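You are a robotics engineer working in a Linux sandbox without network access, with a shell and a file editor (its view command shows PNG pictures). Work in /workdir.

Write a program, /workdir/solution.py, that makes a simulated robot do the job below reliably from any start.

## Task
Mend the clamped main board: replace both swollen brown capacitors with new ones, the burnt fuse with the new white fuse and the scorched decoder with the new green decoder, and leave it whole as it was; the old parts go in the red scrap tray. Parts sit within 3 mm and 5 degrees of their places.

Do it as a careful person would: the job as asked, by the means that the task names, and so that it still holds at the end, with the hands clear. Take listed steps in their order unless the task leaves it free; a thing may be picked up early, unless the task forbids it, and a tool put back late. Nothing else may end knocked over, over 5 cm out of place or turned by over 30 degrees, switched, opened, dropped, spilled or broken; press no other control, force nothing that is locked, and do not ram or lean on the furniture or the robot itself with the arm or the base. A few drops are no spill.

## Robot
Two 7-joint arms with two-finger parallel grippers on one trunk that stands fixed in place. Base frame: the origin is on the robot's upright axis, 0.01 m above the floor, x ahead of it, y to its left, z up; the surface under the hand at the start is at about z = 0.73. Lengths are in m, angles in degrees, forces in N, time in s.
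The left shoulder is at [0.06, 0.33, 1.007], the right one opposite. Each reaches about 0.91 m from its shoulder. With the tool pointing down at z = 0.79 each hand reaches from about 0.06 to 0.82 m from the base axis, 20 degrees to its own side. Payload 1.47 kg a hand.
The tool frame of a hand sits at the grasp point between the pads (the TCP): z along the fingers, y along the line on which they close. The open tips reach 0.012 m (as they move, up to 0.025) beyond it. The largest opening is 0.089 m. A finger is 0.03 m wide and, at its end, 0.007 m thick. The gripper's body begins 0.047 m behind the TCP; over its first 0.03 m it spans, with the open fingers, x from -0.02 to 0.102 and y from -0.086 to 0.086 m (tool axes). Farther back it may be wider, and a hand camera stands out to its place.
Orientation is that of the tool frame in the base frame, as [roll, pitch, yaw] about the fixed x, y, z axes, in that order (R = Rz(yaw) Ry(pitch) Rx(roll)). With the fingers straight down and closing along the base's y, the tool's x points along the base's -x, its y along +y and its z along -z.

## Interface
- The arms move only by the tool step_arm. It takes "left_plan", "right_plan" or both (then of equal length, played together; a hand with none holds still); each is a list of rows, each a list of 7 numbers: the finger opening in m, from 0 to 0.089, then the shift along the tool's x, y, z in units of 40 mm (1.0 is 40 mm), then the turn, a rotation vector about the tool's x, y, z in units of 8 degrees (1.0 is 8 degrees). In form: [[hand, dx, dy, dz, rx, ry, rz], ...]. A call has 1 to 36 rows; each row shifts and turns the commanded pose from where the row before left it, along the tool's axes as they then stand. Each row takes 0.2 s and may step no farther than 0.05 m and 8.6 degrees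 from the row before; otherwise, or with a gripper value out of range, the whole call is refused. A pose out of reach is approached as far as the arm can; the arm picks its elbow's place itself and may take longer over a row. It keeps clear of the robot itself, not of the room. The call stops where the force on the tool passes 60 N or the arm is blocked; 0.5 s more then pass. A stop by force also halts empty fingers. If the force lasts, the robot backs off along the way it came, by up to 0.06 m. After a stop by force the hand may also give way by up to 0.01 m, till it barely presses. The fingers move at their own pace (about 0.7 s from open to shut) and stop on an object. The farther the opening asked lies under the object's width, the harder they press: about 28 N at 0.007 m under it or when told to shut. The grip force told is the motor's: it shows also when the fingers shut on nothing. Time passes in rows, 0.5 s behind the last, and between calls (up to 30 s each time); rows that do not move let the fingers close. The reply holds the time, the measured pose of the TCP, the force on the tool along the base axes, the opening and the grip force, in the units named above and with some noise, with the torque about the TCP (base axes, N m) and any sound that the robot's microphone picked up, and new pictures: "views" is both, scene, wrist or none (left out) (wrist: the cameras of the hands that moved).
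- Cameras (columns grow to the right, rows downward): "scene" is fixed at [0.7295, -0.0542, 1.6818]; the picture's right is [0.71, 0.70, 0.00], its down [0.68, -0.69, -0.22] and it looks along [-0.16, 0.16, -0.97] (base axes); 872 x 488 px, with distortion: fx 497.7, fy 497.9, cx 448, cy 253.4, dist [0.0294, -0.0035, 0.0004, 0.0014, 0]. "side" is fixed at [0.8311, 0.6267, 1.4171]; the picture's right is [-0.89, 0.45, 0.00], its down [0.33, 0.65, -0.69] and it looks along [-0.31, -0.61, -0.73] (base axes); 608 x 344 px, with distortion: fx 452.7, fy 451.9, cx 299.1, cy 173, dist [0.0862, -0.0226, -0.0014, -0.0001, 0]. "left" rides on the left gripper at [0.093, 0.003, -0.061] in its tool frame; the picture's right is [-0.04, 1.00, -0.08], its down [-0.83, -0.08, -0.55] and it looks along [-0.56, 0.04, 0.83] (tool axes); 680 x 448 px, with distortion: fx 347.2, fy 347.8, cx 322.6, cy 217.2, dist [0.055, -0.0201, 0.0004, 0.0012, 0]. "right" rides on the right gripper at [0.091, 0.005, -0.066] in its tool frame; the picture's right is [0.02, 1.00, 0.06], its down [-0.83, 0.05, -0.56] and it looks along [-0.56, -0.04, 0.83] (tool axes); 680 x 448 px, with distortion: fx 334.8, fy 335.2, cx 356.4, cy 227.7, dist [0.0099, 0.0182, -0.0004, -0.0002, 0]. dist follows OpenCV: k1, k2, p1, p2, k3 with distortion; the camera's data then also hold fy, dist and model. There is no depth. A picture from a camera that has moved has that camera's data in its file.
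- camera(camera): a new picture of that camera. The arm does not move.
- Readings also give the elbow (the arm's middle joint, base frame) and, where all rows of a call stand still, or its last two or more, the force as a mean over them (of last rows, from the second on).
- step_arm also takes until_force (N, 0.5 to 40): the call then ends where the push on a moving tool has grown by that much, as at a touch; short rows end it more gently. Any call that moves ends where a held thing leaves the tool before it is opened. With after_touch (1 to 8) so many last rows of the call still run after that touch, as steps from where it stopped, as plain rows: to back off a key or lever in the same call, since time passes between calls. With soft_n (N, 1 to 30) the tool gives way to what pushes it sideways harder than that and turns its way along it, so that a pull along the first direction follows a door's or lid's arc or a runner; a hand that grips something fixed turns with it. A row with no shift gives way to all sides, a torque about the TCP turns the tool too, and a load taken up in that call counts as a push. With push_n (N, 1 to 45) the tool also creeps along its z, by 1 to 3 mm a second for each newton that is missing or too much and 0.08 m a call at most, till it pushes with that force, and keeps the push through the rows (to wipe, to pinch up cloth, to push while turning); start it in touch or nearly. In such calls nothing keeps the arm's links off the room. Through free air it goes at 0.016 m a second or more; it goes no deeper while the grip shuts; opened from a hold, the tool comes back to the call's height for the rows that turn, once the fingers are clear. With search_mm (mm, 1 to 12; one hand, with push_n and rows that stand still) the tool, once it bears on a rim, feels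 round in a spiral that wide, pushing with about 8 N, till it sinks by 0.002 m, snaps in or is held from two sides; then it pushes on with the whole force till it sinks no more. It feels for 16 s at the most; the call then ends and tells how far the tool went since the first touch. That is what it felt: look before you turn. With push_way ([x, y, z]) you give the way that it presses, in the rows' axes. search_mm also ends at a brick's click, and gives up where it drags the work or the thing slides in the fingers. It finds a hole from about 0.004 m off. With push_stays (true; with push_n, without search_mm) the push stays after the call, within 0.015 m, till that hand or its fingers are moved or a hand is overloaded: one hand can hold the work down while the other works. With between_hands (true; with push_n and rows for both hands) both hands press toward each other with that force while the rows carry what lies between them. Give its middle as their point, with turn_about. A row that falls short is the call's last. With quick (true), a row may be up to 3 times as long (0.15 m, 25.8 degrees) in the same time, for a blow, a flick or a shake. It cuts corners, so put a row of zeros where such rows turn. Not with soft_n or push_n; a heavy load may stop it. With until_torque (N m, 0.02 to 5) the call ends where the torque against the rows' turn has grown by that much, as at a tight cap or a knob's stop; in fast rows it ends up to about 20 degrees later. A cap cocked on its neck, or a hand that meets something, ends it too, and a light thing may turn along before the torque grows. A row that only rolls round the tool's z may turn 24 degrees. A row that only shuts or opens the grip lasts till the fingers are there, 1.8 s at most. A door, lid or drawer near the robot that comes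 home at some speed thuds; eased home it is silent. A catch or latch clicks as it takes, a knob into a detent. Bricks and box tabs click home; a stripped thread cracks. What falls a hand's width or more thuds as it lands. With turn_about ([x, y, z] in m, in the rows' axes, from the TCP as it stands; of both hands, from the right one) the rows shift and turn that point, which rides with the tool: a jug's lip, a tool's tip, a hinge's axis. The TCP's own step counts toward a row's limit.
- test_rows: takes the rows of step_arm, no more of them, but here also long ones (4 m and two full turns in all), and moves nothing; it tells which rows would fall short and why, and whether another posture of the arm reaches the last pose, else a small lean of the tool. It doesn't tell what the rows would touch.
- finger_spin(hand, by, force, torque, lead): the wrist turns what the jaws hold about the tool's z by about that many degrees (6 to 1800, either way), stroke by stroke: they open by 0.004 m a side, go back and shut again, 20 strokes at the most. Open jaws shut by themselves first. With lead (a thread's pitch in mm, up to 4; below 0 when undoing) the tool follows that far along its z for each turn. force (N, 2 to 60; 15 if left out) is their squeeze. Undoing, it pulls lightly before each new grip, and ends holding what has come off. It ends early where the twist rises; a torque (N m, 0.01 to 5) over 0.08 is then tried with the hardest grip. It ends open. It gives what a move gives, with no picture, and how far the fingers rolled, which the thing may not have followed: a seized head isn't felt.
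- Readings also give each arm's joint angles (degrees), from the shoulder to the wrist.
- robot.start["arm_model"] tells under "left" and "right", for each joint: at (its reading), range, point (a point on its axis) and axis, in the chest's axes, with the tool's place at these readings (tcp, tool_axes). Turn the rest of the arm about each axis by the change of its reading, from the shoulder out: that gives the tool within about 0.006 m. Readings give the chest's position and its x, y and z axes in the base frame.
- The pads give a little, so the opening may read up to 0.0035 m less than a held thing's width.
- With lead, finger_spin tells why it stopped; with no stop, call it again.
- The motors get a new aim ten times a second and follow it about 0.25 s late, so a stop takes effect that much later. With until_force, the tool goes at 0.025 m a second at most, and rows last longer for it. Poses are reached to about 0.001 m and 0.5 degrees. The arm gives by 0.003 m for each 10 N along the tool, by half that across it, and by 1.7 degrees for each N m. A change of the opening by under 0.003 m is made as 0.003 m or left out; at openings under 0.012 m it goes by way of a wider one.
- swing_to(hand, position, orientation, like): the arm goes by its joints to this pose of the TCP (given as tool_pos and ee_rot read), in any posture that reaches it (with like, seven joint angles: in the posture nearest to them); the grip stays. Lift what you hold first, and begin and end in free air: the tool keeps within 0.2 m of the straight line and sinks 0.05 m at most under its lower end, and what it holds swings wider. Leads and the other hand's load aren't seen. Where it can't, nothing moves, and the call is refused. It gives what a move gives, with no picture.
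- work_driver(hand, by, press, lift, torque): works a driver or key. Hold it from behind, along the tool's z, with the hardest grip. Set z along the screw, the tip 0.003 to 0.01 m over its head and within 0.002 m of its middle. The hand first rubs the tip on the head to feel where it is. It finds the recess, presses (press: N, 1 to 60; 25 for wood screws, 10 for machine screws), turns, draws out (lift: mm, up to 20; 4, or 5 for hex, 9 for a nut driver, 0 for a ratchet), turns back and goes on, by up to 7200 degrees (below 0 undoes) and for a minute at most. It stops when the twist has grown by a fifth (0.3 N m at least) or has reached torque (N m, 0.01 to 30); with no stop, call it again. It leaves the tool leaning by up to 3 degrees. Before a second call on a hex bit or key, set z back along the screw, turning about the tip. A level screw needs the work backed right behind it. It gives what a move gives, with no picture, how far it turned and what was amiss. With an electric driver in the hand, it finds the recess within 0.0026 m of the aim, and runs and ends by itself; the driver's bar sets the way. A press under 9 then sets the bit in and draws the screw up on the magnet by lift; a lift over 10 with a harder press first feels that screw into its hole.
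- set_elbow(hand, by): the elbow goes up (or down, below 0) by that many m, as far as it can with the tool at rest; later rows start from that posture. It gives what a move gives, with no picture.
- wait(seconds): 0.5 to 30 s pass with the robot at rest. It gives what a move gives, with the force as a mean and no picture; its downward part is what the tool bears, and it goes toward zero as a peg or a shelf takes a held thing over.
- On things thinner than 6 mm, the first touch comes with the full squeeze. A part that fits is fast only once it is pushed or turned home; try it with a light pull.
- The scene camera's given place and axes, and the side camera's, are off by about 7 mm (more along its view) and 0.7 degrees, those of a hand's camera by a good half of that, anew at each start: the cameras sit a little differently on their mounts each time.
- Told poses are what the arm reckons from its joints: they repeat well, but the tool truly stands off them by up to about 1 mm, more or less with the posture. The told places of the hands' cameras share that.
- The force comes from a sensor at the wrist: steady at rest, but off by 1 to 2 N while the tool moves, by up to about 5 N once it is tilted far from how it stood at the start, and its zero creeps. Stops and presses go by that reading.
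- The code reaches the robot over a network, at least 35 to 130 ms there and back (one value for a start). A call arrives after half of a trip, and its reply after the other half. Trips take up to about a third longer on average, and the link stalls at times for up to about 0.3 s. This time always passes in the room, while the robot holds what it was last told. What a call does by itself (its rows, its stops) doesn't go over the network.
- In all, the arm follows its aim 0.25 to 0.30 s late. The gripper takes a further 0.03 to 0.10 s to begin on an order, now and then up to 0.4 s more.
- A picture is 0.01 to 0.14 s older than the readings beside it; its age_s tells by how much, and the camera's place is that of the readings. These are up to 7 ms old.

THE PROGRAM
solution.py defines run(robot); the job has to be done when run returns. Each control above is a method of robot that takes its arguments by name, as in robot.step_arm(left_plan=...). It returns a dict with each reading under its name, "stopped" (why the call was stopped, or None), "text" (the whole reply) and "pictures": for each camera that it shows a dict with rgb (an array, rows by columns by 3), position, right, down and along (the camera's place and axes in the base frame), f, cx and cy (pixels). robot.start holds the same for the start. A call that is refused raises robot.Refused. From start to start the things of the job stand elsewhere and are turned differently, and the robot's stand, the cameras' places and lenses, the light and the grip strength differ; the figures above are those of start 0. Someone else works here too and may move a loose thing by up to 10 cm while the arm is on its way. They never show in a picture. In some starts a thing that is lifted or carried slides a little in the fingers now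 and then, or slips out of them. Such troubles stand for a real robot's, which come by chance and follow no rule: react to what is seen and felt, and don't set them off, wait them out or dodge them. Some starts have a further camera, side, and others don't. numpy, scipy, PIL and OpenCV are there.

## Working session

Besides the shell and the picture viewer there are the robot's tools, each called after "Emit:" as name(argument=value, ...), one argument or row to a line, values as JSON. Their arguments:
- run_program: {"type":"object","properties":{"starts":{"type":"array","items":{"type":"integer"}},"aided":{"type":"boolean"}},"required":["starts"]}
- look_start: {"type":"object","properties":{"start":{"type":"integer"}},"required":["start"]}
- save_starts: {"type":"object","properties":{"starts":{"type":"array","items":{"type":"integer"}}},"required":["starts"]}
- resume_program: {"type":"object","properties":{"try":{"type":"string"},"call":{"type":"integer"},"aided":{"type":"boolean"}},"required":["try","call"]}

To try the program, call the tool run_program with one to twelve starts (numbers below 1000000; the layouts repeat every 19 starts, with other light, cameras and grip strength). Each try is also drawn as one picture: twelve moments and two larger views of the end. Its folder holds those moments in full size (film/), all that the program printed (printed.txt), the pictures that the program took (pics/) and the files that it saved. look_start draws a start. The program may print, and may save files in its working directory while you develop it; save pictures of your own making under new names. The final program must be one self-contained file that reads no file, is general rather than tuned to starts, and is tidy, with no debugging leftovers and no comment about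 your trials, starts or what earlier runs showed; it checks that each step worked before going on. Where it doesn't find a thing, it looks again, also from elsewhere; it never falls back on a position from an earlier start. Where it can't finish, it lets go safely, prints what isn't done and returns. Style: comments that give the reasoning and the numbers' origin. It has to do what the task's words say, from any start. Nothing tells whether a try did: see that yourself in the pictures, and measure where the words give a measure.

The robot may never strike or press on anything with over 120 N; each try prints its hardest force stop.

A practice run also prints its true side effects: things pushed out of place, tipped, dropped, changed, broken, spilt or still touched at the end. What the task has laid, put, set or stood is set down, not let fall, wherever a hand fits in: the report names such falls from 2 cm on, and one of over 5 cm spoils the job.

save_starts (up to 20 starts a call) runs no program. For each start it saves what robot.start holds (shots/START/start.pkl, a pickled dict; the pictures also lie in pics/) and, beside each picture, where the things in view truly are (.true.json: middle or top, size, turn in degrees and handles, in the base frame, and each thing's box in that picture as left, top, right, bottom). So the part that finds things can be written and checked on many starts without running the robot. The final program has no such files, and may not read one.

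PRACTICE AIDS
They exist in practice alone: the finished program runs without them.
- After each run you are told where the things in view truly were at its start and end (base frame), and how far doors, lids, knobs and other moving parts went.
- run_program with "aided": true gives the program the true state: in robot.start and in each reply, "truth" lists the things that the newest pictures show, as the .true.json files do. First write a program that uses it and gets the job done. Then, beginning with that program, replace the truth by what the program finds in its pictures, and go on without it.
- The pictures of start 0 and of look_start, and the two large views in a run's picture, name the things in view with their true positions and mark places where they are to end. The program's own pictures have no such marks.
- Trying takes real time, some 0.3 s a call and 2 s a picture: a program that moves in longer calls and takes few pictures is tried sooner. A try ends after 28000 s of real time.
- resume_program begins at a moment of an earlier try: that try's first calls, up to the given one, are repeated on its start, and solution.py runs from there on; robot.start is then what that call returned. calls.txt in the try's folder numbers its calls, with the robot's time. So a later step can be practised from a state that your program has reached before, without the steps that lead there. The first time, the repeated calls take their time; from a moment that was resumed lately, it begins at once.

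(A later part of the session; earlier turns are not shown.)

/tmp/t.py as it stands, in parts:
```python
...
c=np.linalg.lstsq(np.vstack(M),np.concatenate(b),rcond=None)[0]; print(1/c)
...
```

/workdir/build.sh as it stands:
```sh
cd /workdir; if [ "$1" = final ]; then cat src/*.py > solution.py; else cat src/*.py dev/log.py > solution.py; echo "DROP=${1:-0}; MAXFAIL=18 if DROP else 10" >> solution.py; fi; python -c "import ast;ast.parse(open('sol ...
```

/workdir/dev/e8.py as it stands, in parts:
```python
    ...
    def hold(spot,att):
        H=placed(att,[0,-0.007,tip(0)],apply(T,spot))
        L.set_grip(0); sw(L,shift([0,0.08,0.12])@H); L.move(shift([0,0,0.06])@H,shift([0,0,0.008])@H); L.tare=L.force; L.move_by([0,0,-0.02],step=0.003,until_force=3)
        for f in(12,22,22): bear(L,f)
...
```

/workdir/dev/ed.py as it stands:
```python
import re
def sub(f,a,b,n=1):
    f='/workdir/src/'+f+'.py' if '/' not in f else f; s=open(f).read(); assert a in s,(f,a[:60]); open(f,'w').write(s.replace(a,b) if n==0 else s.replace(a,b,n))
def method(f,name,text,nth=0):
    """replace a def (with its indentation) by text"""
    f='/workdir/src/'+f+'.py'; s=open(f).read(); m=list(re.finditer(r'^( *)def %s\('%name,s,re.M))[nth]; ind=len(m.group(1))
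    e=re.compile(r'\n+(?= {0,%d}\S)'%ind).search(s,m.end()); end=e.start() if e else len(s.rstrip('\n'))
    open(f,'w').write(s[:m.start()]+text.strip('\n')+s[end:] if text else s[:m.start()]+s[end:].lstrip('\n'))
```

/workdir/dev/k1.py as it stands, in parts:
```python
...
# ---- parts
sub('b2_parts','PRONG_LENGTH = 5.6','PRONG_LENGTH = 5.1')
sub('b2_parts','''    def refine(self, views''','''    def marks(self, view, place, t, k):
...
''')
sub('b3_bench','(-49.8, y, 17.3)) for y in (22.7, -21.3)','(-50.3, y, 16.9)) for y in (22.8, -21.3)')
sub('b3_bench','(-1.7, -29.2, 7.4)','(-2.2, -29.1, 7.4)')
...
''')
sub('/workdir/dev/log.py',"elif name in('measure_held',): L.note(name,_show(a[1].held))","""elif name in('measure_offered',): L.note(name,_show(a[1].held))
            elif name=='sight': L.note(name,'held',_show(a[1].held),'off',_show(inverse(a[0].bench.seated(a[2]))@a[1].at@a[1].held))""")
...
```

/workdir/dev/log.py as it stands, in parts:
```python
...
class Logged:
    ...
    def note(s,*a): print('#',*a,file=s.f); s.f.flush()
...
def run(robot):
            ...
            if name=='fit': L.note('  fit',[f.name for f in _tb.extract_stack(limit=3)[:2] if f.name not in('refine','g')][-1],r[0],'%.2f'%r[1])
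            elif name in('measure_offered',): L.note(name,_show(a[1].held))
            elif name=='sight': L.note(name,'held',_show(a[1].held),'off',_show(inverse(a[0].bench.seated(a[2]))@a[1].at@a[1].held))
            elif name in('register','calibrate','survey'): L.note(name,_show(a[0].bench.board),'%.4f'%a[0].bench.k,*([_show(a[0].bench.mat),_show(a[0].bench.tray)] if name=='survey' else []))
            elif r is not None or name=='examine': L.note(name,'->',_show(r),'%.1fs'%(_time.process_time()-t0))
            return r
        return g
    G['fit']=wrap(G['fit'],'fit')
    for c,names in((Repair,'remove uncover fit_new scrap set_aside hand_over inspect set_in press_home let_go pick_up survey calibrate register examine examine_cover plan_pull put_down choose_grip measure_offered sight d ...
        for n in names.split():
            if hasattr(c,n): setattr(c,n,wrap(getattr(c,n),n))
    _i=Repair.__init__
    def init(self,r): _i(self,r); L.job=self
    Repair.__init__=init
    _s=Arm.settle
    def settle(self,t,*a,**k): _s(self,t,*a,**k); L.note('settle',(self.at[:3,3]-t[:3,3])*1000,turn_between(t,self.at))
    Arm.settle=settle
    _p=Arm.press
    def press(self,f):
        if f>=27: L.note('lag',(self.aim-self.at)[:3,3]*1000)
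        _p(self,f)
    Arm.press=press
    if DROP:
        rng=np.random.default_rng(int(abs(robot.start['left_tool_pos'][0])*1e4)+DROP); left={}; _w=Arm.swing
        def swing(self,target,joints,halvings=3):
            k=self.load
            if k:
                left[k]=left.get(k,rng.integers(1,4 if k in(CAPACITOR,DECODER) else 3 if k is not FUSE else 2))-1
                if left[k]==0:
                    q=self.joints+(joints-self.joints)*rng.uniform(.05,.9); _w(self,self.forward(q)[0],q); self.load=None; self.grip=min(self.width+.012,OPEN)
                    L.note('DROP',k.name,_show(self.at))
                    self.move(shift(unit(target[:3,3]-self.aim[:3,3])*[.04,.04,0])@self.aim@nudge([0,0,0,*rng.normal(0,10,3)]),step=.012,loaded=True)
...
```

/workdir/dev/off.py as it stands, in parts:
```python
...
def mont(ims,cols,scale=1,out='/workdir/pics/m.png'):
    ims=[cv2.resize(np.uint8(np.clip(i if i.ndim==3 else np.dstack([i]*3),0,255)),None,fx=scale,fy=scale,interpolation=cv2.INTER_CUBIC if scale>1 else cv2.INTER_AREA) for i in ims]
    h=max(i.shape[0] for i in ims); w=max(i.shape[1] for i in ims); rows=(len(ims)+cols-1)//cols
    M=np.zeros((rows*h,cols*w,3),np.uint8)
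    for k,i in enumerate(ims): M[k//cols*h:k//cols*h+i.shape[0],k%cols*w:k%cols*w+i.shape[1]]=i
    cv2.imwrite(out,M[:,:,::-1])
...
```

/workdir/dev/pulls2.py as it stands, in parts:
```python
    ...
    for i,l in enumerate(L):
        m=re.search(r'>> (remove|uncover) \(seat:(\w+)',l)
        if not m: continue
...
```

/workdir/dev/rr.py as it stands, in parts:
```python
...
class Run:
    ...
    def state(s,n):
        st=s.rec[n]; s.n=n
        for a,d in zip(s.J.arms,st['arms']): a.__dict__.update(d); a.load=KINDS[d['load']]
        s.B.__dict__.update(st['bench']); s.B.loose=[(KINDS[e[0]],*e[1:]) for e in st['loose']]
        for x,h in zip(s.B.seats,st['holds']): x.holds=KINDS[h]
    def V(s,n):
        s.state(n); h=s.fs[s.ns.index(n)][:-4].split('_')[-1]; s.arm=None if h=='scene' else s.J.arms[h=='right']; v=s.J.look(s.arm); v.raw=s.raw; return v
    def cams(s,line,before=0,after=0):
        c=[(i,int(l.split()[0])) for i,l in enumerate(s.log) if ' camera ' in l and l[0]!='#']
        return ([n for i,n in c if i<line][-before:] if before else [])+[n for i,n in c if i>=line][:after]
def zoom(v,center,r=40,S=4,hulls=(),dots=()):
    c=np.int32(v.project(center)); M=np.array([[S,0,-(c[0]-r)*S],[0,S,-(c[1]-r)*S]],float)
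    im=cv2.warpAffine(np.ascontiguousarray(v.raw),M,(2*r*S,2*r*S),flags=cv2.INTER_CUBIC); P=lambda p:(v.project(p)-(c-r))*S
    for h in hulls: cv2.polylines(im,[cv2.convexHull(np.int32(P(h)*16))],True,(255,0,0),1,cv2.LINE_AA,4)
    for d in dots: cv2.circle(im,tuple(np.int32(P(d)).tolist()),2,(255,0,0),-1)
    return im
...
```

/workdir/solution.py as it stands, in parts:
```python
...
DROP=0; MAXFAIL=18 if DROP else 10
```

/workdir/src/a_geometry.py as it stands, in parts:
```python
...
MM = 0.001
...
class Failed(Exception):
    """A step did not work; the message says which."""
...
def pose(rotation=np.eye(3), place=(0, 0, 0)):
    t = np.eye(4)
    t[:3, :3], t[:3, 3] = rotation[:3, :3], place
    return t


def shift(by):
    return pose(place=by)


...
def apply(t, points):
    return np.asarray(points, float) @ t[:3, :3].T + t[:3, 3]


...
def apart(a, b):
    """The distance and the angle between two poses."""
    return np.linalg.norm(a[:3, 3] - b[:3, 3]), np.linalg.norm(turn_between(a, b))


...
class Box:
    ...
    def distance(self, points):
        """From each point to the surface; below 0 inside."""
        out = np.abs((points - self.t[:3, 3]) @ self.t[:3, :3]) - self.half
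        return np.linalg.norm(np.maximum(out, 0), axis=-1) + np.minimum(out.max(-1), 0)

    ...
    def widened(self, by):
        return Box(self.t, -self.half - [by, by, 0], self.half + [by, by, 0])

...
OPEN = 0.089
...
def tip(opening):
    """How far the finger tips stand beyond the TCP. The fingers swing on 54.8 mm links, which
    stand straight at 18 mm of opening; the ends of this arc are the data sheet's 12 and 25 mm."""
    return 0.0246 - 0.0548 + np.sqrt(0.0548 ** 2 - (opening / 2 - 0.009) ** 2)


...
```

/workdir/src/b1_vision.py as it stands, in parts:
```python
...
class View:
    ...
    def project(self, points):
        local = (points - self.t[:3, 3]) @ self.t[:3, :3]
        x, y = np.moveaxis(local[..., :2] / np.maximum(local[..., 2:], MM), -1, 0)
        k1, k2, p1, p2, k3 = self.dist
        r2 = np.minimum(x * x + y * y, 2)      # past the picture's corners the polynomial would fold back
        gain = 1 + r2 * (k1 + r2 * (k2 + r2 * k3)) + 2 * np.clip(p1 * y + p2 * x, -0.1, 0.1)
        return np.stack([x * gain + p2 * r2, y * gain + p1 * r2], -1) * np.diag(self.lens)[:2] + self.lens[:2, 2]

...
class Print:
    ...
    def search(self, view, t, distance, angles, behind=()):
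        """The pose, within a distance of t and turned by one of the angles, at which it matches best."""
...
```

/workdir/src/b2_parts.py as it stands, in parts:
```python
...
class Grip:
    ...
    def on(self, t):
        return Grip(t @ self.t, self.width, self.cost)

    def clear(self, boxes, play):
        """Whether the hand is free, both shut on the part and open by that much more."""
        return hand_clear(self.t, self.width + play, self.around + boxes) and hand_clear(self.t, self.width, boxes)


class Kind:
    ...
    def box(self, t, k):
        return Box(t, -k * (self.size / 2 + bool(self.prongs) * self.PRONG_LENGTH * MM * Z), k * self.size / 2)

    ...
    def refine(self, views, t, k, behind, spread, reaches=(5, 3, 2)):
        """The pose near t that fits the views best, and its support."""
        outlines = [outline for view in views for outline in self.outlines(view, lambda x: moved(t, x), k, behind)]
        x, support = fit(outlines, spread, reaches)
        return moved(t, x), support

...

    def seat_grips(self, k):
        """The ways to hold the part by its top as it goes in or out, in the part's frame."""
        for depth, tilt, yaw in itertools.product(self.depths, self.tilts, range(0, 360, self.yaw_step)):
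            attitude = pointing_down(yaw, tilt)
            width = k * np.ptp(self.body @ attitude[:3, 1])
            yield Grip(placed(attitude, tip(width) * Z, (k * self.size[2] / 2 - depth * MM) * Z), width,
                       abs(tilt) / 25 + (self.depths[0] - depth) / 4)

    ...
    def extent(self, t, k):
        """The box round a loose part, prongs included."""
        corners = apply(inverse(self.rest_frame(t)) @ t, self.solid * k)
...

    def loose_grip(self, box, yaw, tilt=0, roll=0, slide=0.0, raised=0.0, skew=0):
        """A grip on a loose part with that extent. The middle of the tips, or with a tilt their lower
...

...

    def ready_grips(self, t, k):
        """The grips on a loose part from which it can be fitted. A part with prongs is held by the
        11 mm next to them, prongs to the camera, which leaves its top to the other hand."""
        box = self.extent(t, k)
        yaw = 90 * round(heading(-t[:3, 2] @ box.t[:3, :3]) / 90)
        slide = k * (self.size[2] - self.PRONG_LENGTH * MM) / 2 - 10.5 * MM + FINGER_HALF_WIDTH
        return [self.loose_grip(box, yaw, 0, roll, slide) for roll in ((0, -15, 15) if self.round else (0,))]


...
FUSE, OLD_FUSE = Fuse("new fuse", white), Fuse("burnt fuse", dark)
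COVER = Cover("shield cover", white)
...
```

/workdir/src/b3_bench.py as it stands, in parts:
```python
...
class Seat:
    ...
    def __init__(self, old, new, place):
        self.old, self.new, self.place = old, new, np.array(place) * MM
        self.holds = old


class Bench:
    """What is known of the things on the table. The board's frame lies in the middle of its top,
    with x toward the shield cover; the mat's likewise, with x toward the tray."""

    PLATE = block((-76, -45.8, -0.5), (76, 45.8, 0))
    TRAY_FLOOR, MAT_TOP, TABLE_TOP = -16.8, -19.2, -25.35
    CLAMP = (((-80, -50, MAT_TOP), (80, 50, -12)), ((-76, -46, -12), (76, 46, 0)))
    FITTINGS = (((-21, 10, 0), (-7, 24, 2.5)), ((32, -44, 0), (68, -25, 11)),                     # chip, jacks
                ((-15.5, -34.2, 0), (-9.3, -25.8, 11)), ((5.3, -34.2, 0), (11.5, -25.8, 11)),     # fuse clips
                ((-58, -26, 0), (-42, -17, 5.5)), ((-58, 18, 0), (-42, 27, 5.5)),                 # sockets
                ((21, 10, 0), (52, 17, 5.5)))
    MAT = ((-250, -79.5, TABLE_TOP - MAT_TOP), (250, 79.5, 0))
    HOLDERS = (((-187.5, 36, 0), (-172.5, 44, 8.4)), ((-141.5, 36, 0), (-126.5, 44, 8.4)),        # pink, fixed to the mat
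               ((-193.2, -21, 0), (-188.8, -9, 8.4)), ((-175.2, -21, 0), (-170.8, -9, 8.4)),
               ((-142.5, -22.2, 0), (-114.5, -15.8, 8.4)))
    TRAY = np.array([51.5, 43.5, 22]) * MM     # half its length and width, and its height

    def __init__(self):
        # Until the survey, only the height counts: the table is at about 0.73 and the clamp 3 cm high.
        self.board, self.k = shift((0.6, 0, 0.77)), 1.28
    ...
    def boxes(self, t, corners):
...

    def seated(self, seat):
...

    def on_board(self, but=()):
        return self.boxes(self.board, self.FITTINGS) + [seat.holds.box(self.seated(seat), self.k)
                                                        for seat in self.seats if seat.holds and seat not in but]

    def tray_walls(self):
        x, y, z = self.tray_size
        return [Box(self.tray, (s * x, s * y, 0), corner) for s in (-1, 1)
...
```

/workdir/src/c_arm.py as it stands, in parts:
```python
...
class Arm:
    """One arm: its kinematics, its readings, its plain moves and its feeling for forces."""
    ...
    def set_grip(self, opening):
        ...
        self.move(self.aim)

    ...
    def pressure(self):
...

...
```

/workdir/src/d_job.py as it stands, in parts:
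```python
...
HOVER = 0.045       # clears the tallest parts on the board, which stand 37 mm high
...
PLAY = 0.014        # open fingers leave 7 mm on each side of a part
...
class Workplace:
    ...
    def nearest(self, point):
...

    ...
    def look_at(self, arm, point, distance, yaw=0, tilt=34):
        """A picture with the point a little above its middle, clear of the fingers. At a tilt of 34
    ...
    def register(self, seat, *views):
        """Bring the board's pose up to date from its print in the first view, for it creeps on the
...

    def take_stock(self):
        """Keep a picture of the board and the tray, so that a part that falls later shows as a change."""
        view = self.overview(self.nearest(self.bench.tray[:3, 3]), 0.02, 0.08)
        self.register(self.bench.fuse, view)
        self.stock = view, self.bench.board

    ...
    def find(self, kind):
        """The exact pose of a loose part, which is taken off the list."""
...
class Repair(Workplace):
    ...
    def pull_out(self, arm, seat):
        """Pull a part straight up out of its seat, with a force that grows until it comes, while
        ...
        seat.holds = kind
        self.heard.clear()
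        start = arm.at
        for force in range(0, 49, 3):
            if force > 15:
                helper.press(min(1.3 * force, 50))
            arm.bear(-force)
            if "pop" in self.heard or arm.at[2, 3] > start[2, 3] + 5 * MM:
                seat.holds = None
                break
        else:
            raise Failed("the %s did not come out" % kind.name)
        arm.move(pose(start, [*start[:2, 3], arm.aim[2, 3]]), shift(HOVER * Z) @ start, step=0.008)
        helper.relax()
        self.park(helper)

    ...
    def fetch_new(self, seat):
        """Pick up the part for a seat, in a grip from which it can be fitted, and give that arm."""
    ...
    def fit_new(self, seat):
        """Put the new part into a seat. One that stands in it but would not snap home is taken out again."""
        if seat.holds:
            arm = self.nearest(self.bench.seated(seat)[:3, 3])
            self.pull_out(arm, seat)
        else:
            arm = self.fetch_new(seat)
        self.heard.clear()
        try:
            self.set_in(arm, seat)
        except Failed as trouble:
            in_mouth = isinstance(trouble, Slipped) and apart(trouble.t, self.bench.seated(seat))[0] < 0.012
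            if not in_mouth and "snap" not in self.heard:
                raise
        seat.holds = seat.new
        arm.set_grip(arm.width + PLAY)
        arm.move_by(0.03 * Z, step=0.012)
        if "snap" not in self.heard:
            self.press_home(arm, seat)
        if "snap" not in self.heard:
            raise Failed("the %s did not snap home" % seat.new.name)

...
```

```bash
cd /workdir/dev; cat > e30.py <<'E'
from ed import *
method('b2_parts','ready_grips','''
    def ready_grips(self, t, k, deeper=0.0):
        """The clips are closer together than a finger is wide, so only a finger's corner fits. Its
        edges rise at 40 and 50 degrees, so it sits 1.3 mm off the middle to clear both clips alike."""
        return [self.loose_grip(self.extent(t, k), yaw, 40, 0, -1.3 * MM, -deeper) for yaw in (0, 180)]
''',1)
method('b2_parts','seat_grips','''
    def seat_grips(self, k):
        """In the clips there is no ground right under it, so the fingers can take a safer hold."""
        return self.ready_grips(pose(), k, MM)
''',1)
sub('b3_bench','''        self.holds = old
''','''        self.holds = old
        self.tight = False          # whether an arm was too weak to pull its part out
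        self.dropped_on = False     # whether the new part has slipped on the way in
''')
sub('d_job','''    def take_stock(self):''','''    def found_in(self, seat, kind):
        """Look whether a part that is missing is in its seat after all. One that slips right above
        it falls back, and then stands loosely in its mouth, up to a prong's length higher."""
        bench = self.bench
        arm = self.nearest(bench.seated(seat)[:3, 3])
        arm.set_grip(OPEN)
        views = [self.look_at(arm, bench.seated(seat)[:3, 3], 0.18, yaw, tilt) for yaw, tilt in ((-30, 45), (30, 10))]
        self.register(seat, *views)
        support = max(kind.refine(views, shift(height * MM * Z) @ bench.seated(seat), bench.k, bench.on_board(),
                                  (1, 1, 2, 3, 3, 3), (8, 5, 3, 2))[1] for height in (0, 3, 6))
        if support > 0.55:
            seat.holds = kind
        return bool(seat.holds)

    def take_stock(self):''')
sub('d_job','''                seat.holds = None
                break
        else:
            raise Failed("the %s did not come out" % kind.name)
''','''                seat.holds = None
            if not seat.holds or -arm.pressure() < force - 9:       # at full stretch the arm lifts only its payload
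                break
        if seat.holds:
            seat.tight = True
            raise Failed("the %s did not come out" % kind.name)
''')
sub('d_job','''        if seat.holds:
            arm = self.nearest(self.bench.seated(seat)[:3, 3])
            self.pull_out(arm, seat)
''','''        if seat.holds or seat.dropped_on and self.found_in(seat, seat.new):
            arm = self.nearest(self.bench.seated(seat)[:3, 3])
            self.pull_out(arm, seat)
''')
sub('d_job','''            in_mouth = isinstance(trouble, Slipped) and apart(trouble.t, self.bench.seated(seat))[0] < 0.012
''','''            seat.dropped_on = isinstance(trouble, Slipped)
            in_mouth = seat.dropped_on and apart(trouble.t, self.bench.seated(seat))[0] < 0.012
''')
sub('d_job','''        if seat.holds:
            self.pull_out(arm, seat)
        else:
            t = self.find(kind)''','''        if seat.holds or self.found_in(seat, kind):
            arm = self.nearest(bench.seated(seat)[:3, 3]) if seat.tight else arm
            self.pull_out(arm, seat)
        else:
            t = self.find(kind)''')
sub('d_job','''        if seat.holds:
            self.pull_out(arm, seat)
        else:
            arm = self.fetch_new(seat)
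        self.set_aside''','''        if seat.holds or self.found_in(seat, COVER):
            self.pull_out(arm, seat)
        else:
            arm = self.fetch_new(seat)
        self.set_aside''')
E
python e30.py; cat off.py | head -20; cd ..; sh build.sh; cd dev; cat > t30.py <<'E'
from rr import *
for name in ('026_start105','026_start107','026_start100'):
    r=Run(name); r.state(r.ns[20]); B=r.B
    clips=B.boxes(B.board,B.FITTINGS[2:4])
    for g in FUSE.seat_grips(B.k):
        g=g.on(B.seated(B.fuse))
        print('%.3f'%B.k,[max(m for m in np.arange(0,5,.1) if g.clear([c.widened(m*MM)],PLAY)).round(1) for c in clips], [round(c.distance(apply(g.t,np.array([[x,3*MM,z] for x in np.linspace(-.015,.015,61) for z in tip(g.width)-np.linspace(0,.02,41)]))).min()*1000,1) for c in clips])
    print([len(list(r.J.seat_grips(a,B.fuse))) for a in r.J.arms])
E
python t30.py
```

```text
import pickle,glob,sys,time
for f in sorted(glob.glob('/workdir/src/*.py')): exec(compile(open(f).read(),f,'exec'))
np.set_printoptions(precision=2,suppress=True,linewidth=190)
def load(f):
    D=pickle.load(open(f,'rb'))
    for d in D:
        d['pic']['rgb']=cv2.imdecode(d['pic']['rgb'],1)
    return D
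def view(d,**k): return View(d['pic'],[b for t,w in d['hands'].values() for b in hand_boxes(t,w)[:-2]],**k)
def mont(ims,cols,scale=1,out='/workdir/pics/m.png'):
    ims=[cv2.resize(np.uint8(np.clip(i if i.ndim==3 else np.dstack([i]*3),0,255)),None,fx=scale,fy=scale,interpolation=cv2.INTER_CUBIC if scale>1 else cv2.INTER_AREA) for i in ims]
    h=max(i.shape[0] for i in ims); w=max(i.shape[1] for i in ims); rows=(len(ims)+cols-1)//cols
    M=np.zeros((rows*h,cols*w,3),np.uint8)
    for k,i in enumerate(ims): M[k//cols*h:k//cols*h+i.shape[0],k%cols*w:k%cols*w+i.shape[1]]=i
    cv2.imwrite(out,M[:,:,::-1])
def things(D,name):
    out={}
    for d in D:
        for t in d['truth'] or []:
            if t['name']==name and 'centre' in t: out[tuple(t['centre'])]=t
1.289 [np.float64(0.6), np.float64(4.2)] [np.float64(1.1), np.float64(1.2)]
1.289 [np.float64(3.7), np.float64(1.1)] [np.float64(0.9), np.float64(1.5)]
[1, 1]
1.235 [np.float64(0.2), np.float64(3.8)] [np.float64(0.9), np.float64(1.1)]
1.235 [np.float64(3.5), np.float64(0.7)] [np.float64(0.8), np.float64(1.3)]
[0, 1]
1.258 [np.float64(0.4), np.float64(4.0)] [np.float64(1.0), np.float64(1.1)]
1.258 [np.float64(3.5), np.float64(0.9)] [np.float64(0.8), np.float64(1.4)]
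[0, 1]
```

```bash
cd /workdir/dev; cat > t30.py <<'E'
from rr import *
r=Run('026_start107'); r.state(r.ns[20]); B=r.B
for slide,deeper in ((0,0),(-1.3,0),(-1.3,.7),(-1.5,.7),(-1.5,.8),(-1.6,1)):
  print(slide,deeper)
  for B.k in (1.18,1.23,1.33):
    clips=B.boxes(B.board,B.FITTINGS[2:4]); o=[]
    for yaw in (0,180):
        g=FUSE.loose_grip(FUSE.extent(pose(),B.k),yaw,40,0,slide*MM,-deeper*MM).on(B.seated(B.fuse))
        o+=['%.1f'%min(max(m for m in np.arange(-1,5,.1) if g.clear([c.widened(m*MM)],PLAY)) for c in clips), ['%.1f'%(c.distance(apply(g.t,np.array([[x,3*MM,z] for x in np.linspace(-.015,.015,61) for z in tip(g.width)-np.linspace(0,.02,41)]))).min()*1000) for c in clips]]
    print('   ',B.k,*o)
E
python t30.py; sed -n '/^FINGER_HALF/,$p' ../src/a_geometry.py
```

```text
0 0
    1.18 2.3 ['2.4', '0.9'] 1.9 ['0.6', '2.8']
    1.23 2.7 ['2.6', '1.0'] 2.2 ['0.7', '2.9']
    1.33 3.2 ['2.9', '1.2'] 2.9 ['0.9', '3.3']
-1.3 0
    1.18 3.4 ['1.4', '1.8'] 3.2 ['1.4', '1.8']
    1.23 2.9 ['1.6', '1.9'] 3.4 ['1.5', '1.9']
    1.33 3.2 ['1.9', '2.0'] 3.2 ['1.7', '2.3']
-1.3 0.7
    1.18 3.4 ['1.0', '1.2'] 3.2 ['0.9', '1.3']
    1.23 0.2 ['1.1', '1.3'] 0.7 ['1.0', '1.5']
    1.33 0.9 ['1.4', '1.5'] 1.4 ['1.2', '1.8']
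-1.5 0.7
    1.18 3.4 ['0.8', '1.3'] 3.4 ['1.0', '1.2']
    1.23 -0.0 ['1.0', '1.4'] 0.5 ['1.1', '1.3']
    1.33 0.7 ['1.3', '1.6'] 1.2 ['1.3', '1.7']
-1.5 0.8
    1.18 -0.4 ['0.8', '1.3'] 0.1 ['1.0', '1.1']
    1.23 -0.0 ['0.9', '1.4'] 0.5 ['1.0', '1.3']
    1.33 0.7 ['1.2', '1.6'] 1.2 ['1.2', '1.6']
-1.6 1
    1.18 -0.5 ['0.5', '1.2'] -0.0 ['0.9', '0.9']
    1.23 -0.1 ['0.7', '1.3'] 0.4 ['1.0', '1.1']
    1.33 0.6 ['1.0', '1.5'] 1.1 ['1.1', '1.4']
FINGER_HALF_WIDTH = 0.015


def tip(opening):
    """How far the finger tips stand beyond the TCP. The fingers swing on 54.8 mm links, which
    stand straight at 18 mm of opening; the ends of this arc are the data sheet's 12 and 25 mm."""
    return 0.0246 - 0.0548 + np.sqrt(0.0548 ** 2 - (opening / 2 - 0.009) ** 2)


def lowest_point(opening, tilt):
    """The middle of the finger tips, or if the hand is tilted, their lower corner."""
    return np.array([-FINGER_HALF_WIDTH * np.sign(tilt), 0, tip(opening)])


def hand_boxes(t, opening):
    """The gripper's outline in mm: first both finger ends and both fingers, then what is behind."""
    inner, end = opening / 2 / MM, tip(opening) / MM
    boxes = []
    for wide, near, far, back, front in ((15.3, 0, 7, 10, 0), (16, 0, 13.5, 41, 10), (15, 3, 24, 72, 41),
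                                         (8, 20, 38, 72, 50), (8, 35, 52, 90, 60)):
        boxes += [((-wide, s * (inner + near), end - back), (wide, s * (inner + far), end - front)) for s in (-1, 1)]
    boxes += [((-28, -55, -80), (28, 55, -47)), ((-40, -55, -170), (40, 55, -80)),      # body
              ((-62, -20, -123), (-30, 20, -80)), ((-55, -55, -300), (55, 55, -170)),   # plug, wrist
              ((68, -22, -104), (112, 22, -56)), ((30, -6, -130), (80, 6, -85))]        # camera, bracket
    return [Box(t, np.array(lo) * MM, np.array(hi) * MM) for lo, hi in boxes]


@lru_cache(None)
def hand_skin(opening):
    boxes = hand_boxes(pose(), opening)
    return np.vstack([box.surface(0.005 if i < 4 else 0.014) for i, box in enumerate(boxes)])


def hand_clear(t, opening, boxes, by=0.0):
    """Whether a hand at pose t keeps that far from all the boxes. A few points are tried first."""
    skin = apply(t, hand_skin(round(opening, 3)))
    return all(box.distance(points).min() > by for points in (skin[::17], skin) for box in boxes)


def pointing_down(yaw, tilt=0, roll=0):
    """Fingers down, the camera on the side that yaw names. Tilt swings the tips toward that side
    (the camera rises), roll swings them along the line on which they close."""
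    return turn(Z, yaw) @ turn(X, 180) @ turn(Y, tilt) @ turn(X, roll)


def leans(hand):
    """A hand leant over each way as far as its plug and its camera allow above a table."""
    tilt = np.degrees(np.arcsin(hand[2, 0]))
    return [hand @ lean for lean in (turn(Y, 55 - tilt), turn(Y, -30 - tilt), turn(X, 35), turn(X, -35))]


def placed(attitude, tool_point, place):
    """The pose with this attitude that brings a point of the tool to a place."""
    return pose(attitude, place - attitude[:3, :3] @ tool_point)
```

```bash
cd /workdir/dev; cat > e31.py <<'E'
from ed import *
sub('b2_parts','return self.ready_grips(pose(), k, MM)','return self.ready_grips(pose(), k, 0.7 * MM)')
sub('b3_bench','''                ((-15.5, -34.2, 0), (-9.3, -25.8, 11)), ((5.3, -34.2, 0), (11.5, -25.8, 11)),     # fuse clips
''','')
sub('b3_bench','''    MAT = ((''','''    CLIPS = (((-15.5, -34.2, 0), (-9.3, -25.8, 11)), ((5.3, -34.2, 0), (11.5, -25.8, 11)))
    MAT = ((''')
method('b3_bench','on_board','''
    def on_board(self, but=()):
        """All that stands on the board, but for some seats' parts. The fuse's grips are made to fit its clips."""
        boxes = self.boxes(self.board, self.FITTINGS + self.CLIPS * (self.fuse not in but))
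        return boxes + [seat.holds.box(self.seated(seat), self.k) for seat in self.seats if seat.holds and seat not in but]
''')
# dev hooks
sub('/workdir/dev/log.py',"measure_offered sight drag'","measure_offered sight found_in'")
sub('/workdir/dev/log.py',"    if DROP:\n","""    if DROP>=100:
        rng=np.random.default_rng(int(abs(robot.start['left_tool_pos'][0])*1e4)+DROP); done=set(); _m=Arm.move
        def move(self,*ts,**kw):
            k=self.load
            if k and k not in done and kw.get('step') in(.008,.01):
                done.add(k); h=rng.uniform(.012,.045); _m(self,*ts[:-1],shift((h-HOVER)*Z)@ts[-1],**kw); self.load=None
                L.note('DROP',k.name,'%.0f'%(h*1000)); self.set_grip(self.width+.006); _m(self,shift(.03*Z)@self.aim)
                self.set_grip(0); self.load=k; _m(self,self.aim)
            return _m(self,*ts,**kw)
        Arm.move=move
    elif DROP:
""")
E
python e31.py; cd ..; sh build.sh 100; grep -n "step=0.008\|step=0.01)" src/*.py
```

```text
src/d_job.py:487:        arm.move(pose(start, [*start[:2, 3], arm.aim[2, 3]]), shift(HOVER * Z) @ start, step=0.008)
src/d_job.py:595:        arm.move_by(HOVER * Z, step=0.01)
```

Emit:
run_program(
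  starts=[106,105,108,109],
)

```text
start 106: the program ran to its end; ended at 1573 s after 1022 calls; force stops 0; side effects: none; picture: runs/027_start106/film.png
truly, at the start (base frame, m): clamped main board middle [0.643, 0.05, 0.766], turned -84.0 degrees; new blue capacitor middle [0.713, 0.208, 0.758], turned 8.0 degrees; new blue capacitor middle [0.737, 0.073, 0.758], turned 139.0 degrees; new white fuse middle [0.633, 0.348, 0.75], turned -54.0 degrees; new green decoder middle [0.538, 0.032, 0.749], turned 136.0 degrees; tin shield cover middle [0.665, 0.005, 0.79], turned -84.0 degrees; swollen brown capacitor middle [0.61, 0.111, 0.791], turned -84.0 degrees; swollen brown capacitor middle [0.666, 0.117, 0.791], turned -84.0 degrees; burnt fuse middle [0.606, 0.048, 0.781], turned -84.0 degrees; red scrap tray top [0.679, -0.177, 0.752], turned -88.0 degrees; slate work mat middle [0.647, 0.062, 0.749], turned -88.0 degrees
truly, at the end (base frame, m): clamped main board middle [0.64, 0.051, 0.766], turned -83.0 degrees; new blue capacitor middle [0.605, 0.111, 0.791], turned -83.0 degrees; new blue capacitor middle [0.662, 0.118, 0.791], turned -83.0 degrees; new white fuse middle [0.603, 0.048, 0.782], turned -83.0 degrees; new green decoder middle [0.663, 0.006, 0.787], turned -83.0 degrees; tin shield cover middle [0.663, 0.006, 0.79], turned -83.0 degrees; swollen brown capacitor middle [0.65, -0.21, 0.766], turned -91.0 degrees; swollen brown capacitor middle [0.672, -0.177, 0.762], turned 97.0 degrees; burnt fuse middle [0.699, -0.149, 0.755], turned -123.0 degrees; scorched decoder middle [0.682, -0.208, 0.756], turned -84.0 degrees; red scrap tray top [0.68, -0.177, 0.752], turned -88.0 degrees; blue cloth middle [0.667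, -0.453, 0.76], its own corners [[0.8, -0.49, 0.74], [0.749, -0.419, 0.74], [0.598, -0.396, 0.74], [0.543, -0.544, 0.762]], 28% lying open; red scrap tray middle [0.68, -0.177, 0.762], turned -88.0 degrees
Trouble: the swollen capacitor did not come out
Trouble: the left hand missed the swollen capacitor
Trouble: the swollen capacitor has slipped away
Trouble: the new capacitor has slipped away
Trouble: the new capacitor cannot be gripped where it lies
Trouble: the burnt fuse has slipped away
Trouble: the fingers met something beside the new fuse
Trouble: the new fuse has slipped away
Trouble: the shield cover has slipped away
Trouble: the scorched decoder has slipped away
Trouble: the new decoder has slipped away
The board is mended.

start 105: the program ran to its end; ended at 1307 s after 775 calls; force stops 0; side effects: none; picture: runs/027_start105/film.png
truly, at the start (base frame, m): clamped main board middle [0.67, 0.0, 0.766], turned -89.0 degrees; new blue capacitor middle [0.8, 0.006, 0.75], turned 88.0 degrees; new blue capacitor middle [0.729, 0.159, 0.758], turned -174.0 degrees; new white fuse middle [0.777, 0.303, 0.75], turned 101.0 degrees; new green decoder middle [0.629, 0.237, 0.751], turned 62.0 degrees; tin shield cover middle [0.688, -0.046, 0.79], turned -89.0 degrees; swollen brown capacitor middle [0.641, 0.064, 0.791], turned -89.0 degrees; swollen brown capacitor middle [0.697, 0.065, 0.791], turned -89.0 degrees; burnt fuse middle [0.632, 0.001, 0.781], turned -89.0 degrees; red scrap tray top [0.675, -0.238, 0.752], turned -96.0 degrees; slate work mat middle [0.675, 0.002, 0.749], turned -96.0 degrees; red scrap tray middle [0.675, -0.238, 0.762], turned -96.0 degrees
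truly, at the end (base frame, m): clamped main board middle [0.664, 0.001, 0.766], turned -86.0 degrees; new blue capacitor middle [0.632, 0.064, 0.791], turned -86.0 degrees; new blue capacitor middle [0.689, 0.067, 0.792], turned -86.0 degrees; new white fuse middle [0.776, 0.303, 0.75], turned 100.0 degrees; new green decoder middle [0.628, 0.237, 0.751], turned 62.0 degrees; tin shield cover middle [0.528, -0.238, 0.76], turned 86.0 degrees; swollen brown capacitor middle [0.476, -0.058, 0.75], turned 5.0 degrees; swollen brown capacitor middle [0.675, 0.038, 0.783], turned 111.0 degrees; burnt fuse middle [0.678, -0.24, 0.755], turned -106.0 degrees; scorched decoder middle [0.685, -0.044, 0.787], turned -86.0 degrees; red scrap tray top [0.675, -0.238, 0.752], turned -96.0 degrees; red scrap tray middle [0.675, -0.238, 0.762], turned -96.0 degrees; slate work mat middle [0.675, 0.002, 0.749], turned -96.0 degrees; blue cloth middle [0.6, -0.504, 0.76], its own corners [[0.724, -0.565, 0.74], [0.687, -0.486, 0.74], [0.543, -0.435, 0.74], [0.462, -0.571, 0.762]], 28% lying open
Trouble: the swollen capacitor has slipped away
Trouble: the right hand missed the swollen capacitor
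Trouble: the right hand missed the swollen capacitor
Trouble: the right hand missed the swollen capacitor
Trouble: the right hand missed the swollen capacitor
Trouble: the left arm did not get there (out of reach)
Trouble: the right hand missed the swollen capacitor
Trouble: the right hand missed the swollen capacitor
Trouble: the right hand missed the swollen capacitor
Trouble: the right hand missed the swollen capacitor
Trouble: the new capacitor has slipped away
Trouble: the burnt fuse has slipped away
Trouble: the new fuse cannot be gripped where it lies
Trouble: the new fuse has slipped away
Trouble: the fingers met something beside the new fuse
Trouble: the fingers met something beside the new fuse
Trouble: the fingers met something beside the new fuse
Trouble: the shield cover has slipped away
on.py", line 2106, in g
    try: r=f(*a,**k)
           ~^^^^^^^^
  File "solution.py", line 1717, in set_aside
    self.put_down(arm, points, free, useful)
    ~~~~~~~~~~~~~^^^^^^^^^^^^^^^^^^^^^^^^^^^
  File "solution.py", line 2109, in g
    if L.fails>MAXFAIL: raise RuntimeError('too many failures')
                        ^^^^^^^^^^^^^^^^^^^^^^^^^^^^^^^^^^^^^^^
RuntimeError: too many failures

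start 108: the program ran to its end; ended at 1344 s after 841 calls; force stops 1, the hardest at 60 N; side effects: mb can1 old is still touched; picture: runs/027_start108/film.png
truly, at the start (base frame, m): clamped main board middle [0.603, -0.03, 0.764], turned -85.0 degrees; new blue capacitor middle [0.732, -0.025, 0.749], turned -3.0 degrees; new blue capacitor middle [0.744, 0.244, 0.749], turned -131.0 degrees; new white fuse middle [0.573, 0.216, 0.749], turned -166.0 degrees; new green decoder middle [0.546, 0.146, 0.75], turned -126.0 degrees; tin shield cover middle [0.624, -0.075, 0.788], turned -85.0 degrees; swollen brown capacitor middle [0.571, 0.032, 0.789], turned -85.0 degrees; swollen brown capacitor middle [0.627, 0.037, 0.789], turned -85.0 degrees; burnt fuse middle [0.566, -0.031, 0.78], turned -85.0 degrees; red scrap tray top [0.632, -0.276, 0.75], turned -90.0 degrees; slate work mat middle [0.607, -0.036, 0.747], turned -90.0 degrees; red scrap tray middle [0.632, -0.276, 0.76], turned -90.0 degrees
truly, at the end (base frame, m): clamped main board middle [0.597, -0.027, 0.764], turned -84.0 degrees; new blue capacitor middle [0.563, 0.034, 0.789], turned -84.0 degrees; new blue capacitor middle [0.62, 0.04, 0.789], turned -83.0 degrees; new white fuse middle [0.568, 0.212, 0.749], turned -99.0 degrees; new green decoder middle [0.54, 0.148, 0.75], turned -125.0 degrees; tin shield cover middle [0.619, -0.072, 0.788], turned -84.0 degrees; swollen brown capacitor middle [0.432, -0.026, 0.749], turned -131.0 degrees; swollen brown capacitor middle [0.585, 0.102, 0.756], turned -82.0 degrees; burnt fuse middle [0.632, -0.273, 0.753], turned -84.0 degrees; red scrap tray top [0.631, -0.272, 0.75], turned -89.0 degrees; slate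 work mat middle [0.603, -0.033, 0.747], turned -89.0 degrees; red scrap tray middle [0.631, -0.272, 0.76], turned -89.0 degrees; blue cloth middle [0.583, -0.547, 0.759], its own corners [[0.713, -0.596, 0.739], [0.668, -0.52, 0.739], [0.519, -0.484, 0.739], [0.452, -0.628, 0.76]], 28% lying open
Trouble: the swollen capacitor has slipped away
Trouble: the right hand missed the swollen capacitor
Trouble: the right hand missed the swollen capacitor
Trouble: the right hand missed the swollen capacitor
Trouble: the right hand missed the swollen capacitor
Trouble: the left arm did not get there (out of reach)
Trouble: the right hand missed the swollen capacitor
Trouble: the right hand missed the swollen capacitor
Trouble: the right hand missed the swollen capacitor
Trouble: the right hand missed the swollen capacitor
Trouble: the new capacitor has slipped away
Trouble: the left arm did not get there (stopped in row 1 (left hand): the force on the tool passed its limit at 60 N (the readings are from after the stop); the commanded pose is now the measured one)
Trouble: the burnt fuse has slipped away
Trouble: the left arm did not get there (out of reach)
Trouble: the new fuse cannot be gripped where it lies
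Trouble: the right hand missed the new fuse
Trouble: the new fuse has slipped away
"solution.py", line 1795, in fetch_new
    arm = self.fetch(kind, self.find(kind), ready)
  File "solution.py", line 1769, in fetch
    self.pick_up(kind, t, *choice)
    ~~~~~~~~~~~~^^^^^^^^^^^^^^^^^^
  File "solution.py", line 2109, in g
    if L.fails>MAXFAIL: raise RuntimeError('too many failures')
                        ^^^^^^^^^^^^^^^^^^^^^^^^^^^^^^^^^^^^^^^
RuntimeError: too many failures

start 109: the program ran to its end; ended at 1238 s after 781 calls; force stops 0; side effects: mb can2 old on the floor; mb board is still touched; mb can2 old was dropped, not set down; picture: runs/027_start109/film.png
truly, at the start (base frame, m): clamped main board middle [0.606, 0.003, 0.764], turned -90.0 degrees; new blue capacitor middle [0.723, 0.043, 0.748], turned -144.0 degrees; new blue capacitor middle [0.712, 0.106, 0.748], turned -88.0 degrees; new white fuse middle [0.542, 0.214, 0.748], turned 148.0 degrees; new green decoder middle [0.471, 0.037, 0.746], turned 9.0 degrees; tin shield cover middle [0.623, -0.044, 0.787], turned -90.0 degrees; swollen brown capacitor middle [0.579, 0.067, 0.789], turned -90.0 degrees; swollen brown capacitor middle [0.636, 0.067, 0.789], turned -90.0 degrees; burnt fuse middle [0.569, 0.005, 0.779], turned -90.0 degrees; red scrap tray top [0.604, -0.255, 0.749], turned -91.0 degrees; red scrap tray middle [0.604, -0.255, 0.759], turned -91.0 degrees; slate work mat middle [0.584, -0.015, 0.747], turned -91.0 degrees; blue cloth middle [0.549, -0.525, 0.758], its own corners [[0.678, -0.577, 0.738], [0.634, -0.501, 0.738], [0.487, -0.461, 0.738], [0.417, -0.603, 0.759]], 28% lying open
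truly, at the end (base frame, m): clamped main board middle [0.6, 0.005, 0.764], turned -87.0 degrees; new blue capacitor middle [0.763, 0.007, 0.748], turned 121.0 degrees; new blue capacitor middle [0.57, 0.068, 0.789], turned -87.0 degrees; new white fuse middle [0.563, 0.005, 0.779], turned 93.0 degrees; new green decoder middle [0.47, 0.037, 0.746], turned 6.0 degrees; tin shield cover middle [0.62, -0.041, 0.789], turned -88.0 degrees; swollen brown capacitor middle [0.624, -0.263, 0.76], turned -104.0 degrees; swollen brown capacitor middle [0.343, -0.527, 0.008], turned -110.0 degrees; burnt fuse middle [0.59, -0.229, 0.752], turned -87.0 degrees; red scrap tray top [0.604, -0.255, 0.749], turned -91.0 degrees; slate work mat middle [0.584, -0.015, 0.747], turned -91.0 degrees; red scrap tray middle [0.604, -0.255, 0.759], turned -91.0 degrees
Trouble: the swollen capacitor has slipped away
Trouble: the right hand missed the swollen capacitor
Trouble: the right hand missed the swollen capacitor
Trouble: the right hand missed the swollen capacitor
Trouble: the right hand missed the swollen capacitor
Trouble: the fingers met something beside the new capacitor
Trouble: the fingers met something beside the new capacitor
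Trouble: the new capacitor has slipped away
Trouble: the fingers met something beside the new capacitor
Trouble: the fingers met something beside the new capacitor
Trouble: the fingers met something beside the new capacitor
Trouble: the new capacitor has slipped away
Trouble: the fingers met something beside the new capacitor
Trouble: the burnt fuse has slipped away
Trouble: the fingers met something beside the new fuse
Trouble: the fingers met something beside the new fuse
Trouble: the left hand missed the new fuse
Trouble: the new fuse has slipped away
 and self.attempt(step, seat)):
                                                           ~~~~~~~~~~~~^^^^^^^^^^^^
  File "solution.py", line 2019, in attempt
    step(*arguments)
    ~~~~^^^^^^^^^^^^
  File "solution.py", line 2109, in g
    if L.fails>MAXFAIL: raise RuntimeError('too many failures')
                        ^^^^^^^^^^^^^^^^^^^^^^^^^^^^^^^^^^^^^^^
RuntimeError: too many failures
```

```bash
cd /workdir; for s in 106 105 108 109; do echo "== $s"; grep -n -E "fit (<genexpr>|found_in)|found_in ->|DROP" runs/027_start$s/log.txt | sed -E 's/^([0-9]+):# +fit \S+ \[(.*)\] (\S+)/\3/; s/#//; s/ [0-9.]+s$/\n/' | tr '\n' ' ' | sed 's/  \([0-9]\)/\n\1/g; s/found_in -> //g'; echo; done
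```

```text
== 106
0.50 0.48 0.49 161: False
189: DROP swollen capacitor 40 0.32 0.48 0.51 211: False
378: DROP new capacitor 44 848: DROP burnt fuse 27 0.75 0.75 0.61 873: True
1032: DROP new fuse 33 1147: DROP shield cover 30 0.94 0.85 0.85 1170: True
1248: DROP scorched decoder 31 0.95 0.93 0.93 1271: True
1356: DROP new decoder 41 
== 105
90: DROP swollen capacitor 41 0.53 0.60 0.65 114: True
0.63 0.59 0.52 160: True
0.59 0.58 0.56 203: True
0.56 0.50 0.45 248: True
0.51 0.67 0.59 344: True
0.69 0.67 0.65 386: True
0.58 0.67 0.74 428: True
0.55 0.68 0.54 470: True
528: DROP new capacitor 33 836: DROP burnt fuse 18 0.87 0.77 0.82 862: True
1042: DROP new fuse 35 1200: DROP shield cover 31 0.60 0.78 0.65 1225: True  
== 108
94: DROP swollen capacitor 45 0.68 0.64 0.58 119: True
0.65 0.69 0.66 163: True
0.70 0.67 0.68 206: True
0.73 0.62 0.73 249: True
0.65 0.59 0.58 346: True
0.62 0.62 0.71 390: True
0.53 0.58 0.69 435: True
0.65 0.53 0.73 479: True
537: DROP new capacitor 39 1014: DROP burnt fuse 33 0.72 0.73 0.72 1039: True
1240: DROP new fuse 44 
== 109
97: DROP swollen capacitor 28 0.53 0.56 0.45 122: True
0.49 0.57 0.48 166: True
0.49 0.60 0.43 211: True
0.53 0.57 0.58 256: True
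435: DROP new capacitor 16 761: DROP burnt fuse 33 0.77 0.73 0.76 786: True
1149: DROP new fuse 14 1380: DROP shield cover 45 
```

```bash
cd /workdir/dev; cat > t31.py <<'E'
from rr import *
import re
ims=[]
for s,lines in (('106',(161,211,873,1170,1271)),('105',(114,344,862,1225)),('108',(119,346,1039)),('109',(122,786))):
    r=Run('027_start'+s)
    for line in lines:
        ns=r.cams(line,2)
        name=[re.search(r'seat:(\w+)',l)[1] for l in r.log[:line] if re.search('>> (remove|uncover|fit_new)',l)][-1]
        for n in ns:
            v=r.V(n); B=r.B
            seats={'capacitor':B.capacitors,'fuse':[B.fuse],'cover':[B.cover],'decoder':[B.decoder]}[name]
            seat=min(seats,key=lambda s:np.linalg.norm(v.project(B.seated(s)[:3,3])-v.lens[:2,2]+[0,50]))
            im=zoom(v,B.seated(seat)[:3,3],60,2); cv2.putText(im,'%s %d'%(s,n),(3,14),0,.5,(255,255,0)); ims.append(im)
mont(ims,6)
E
python t31.py
```

```text
(no output)
```

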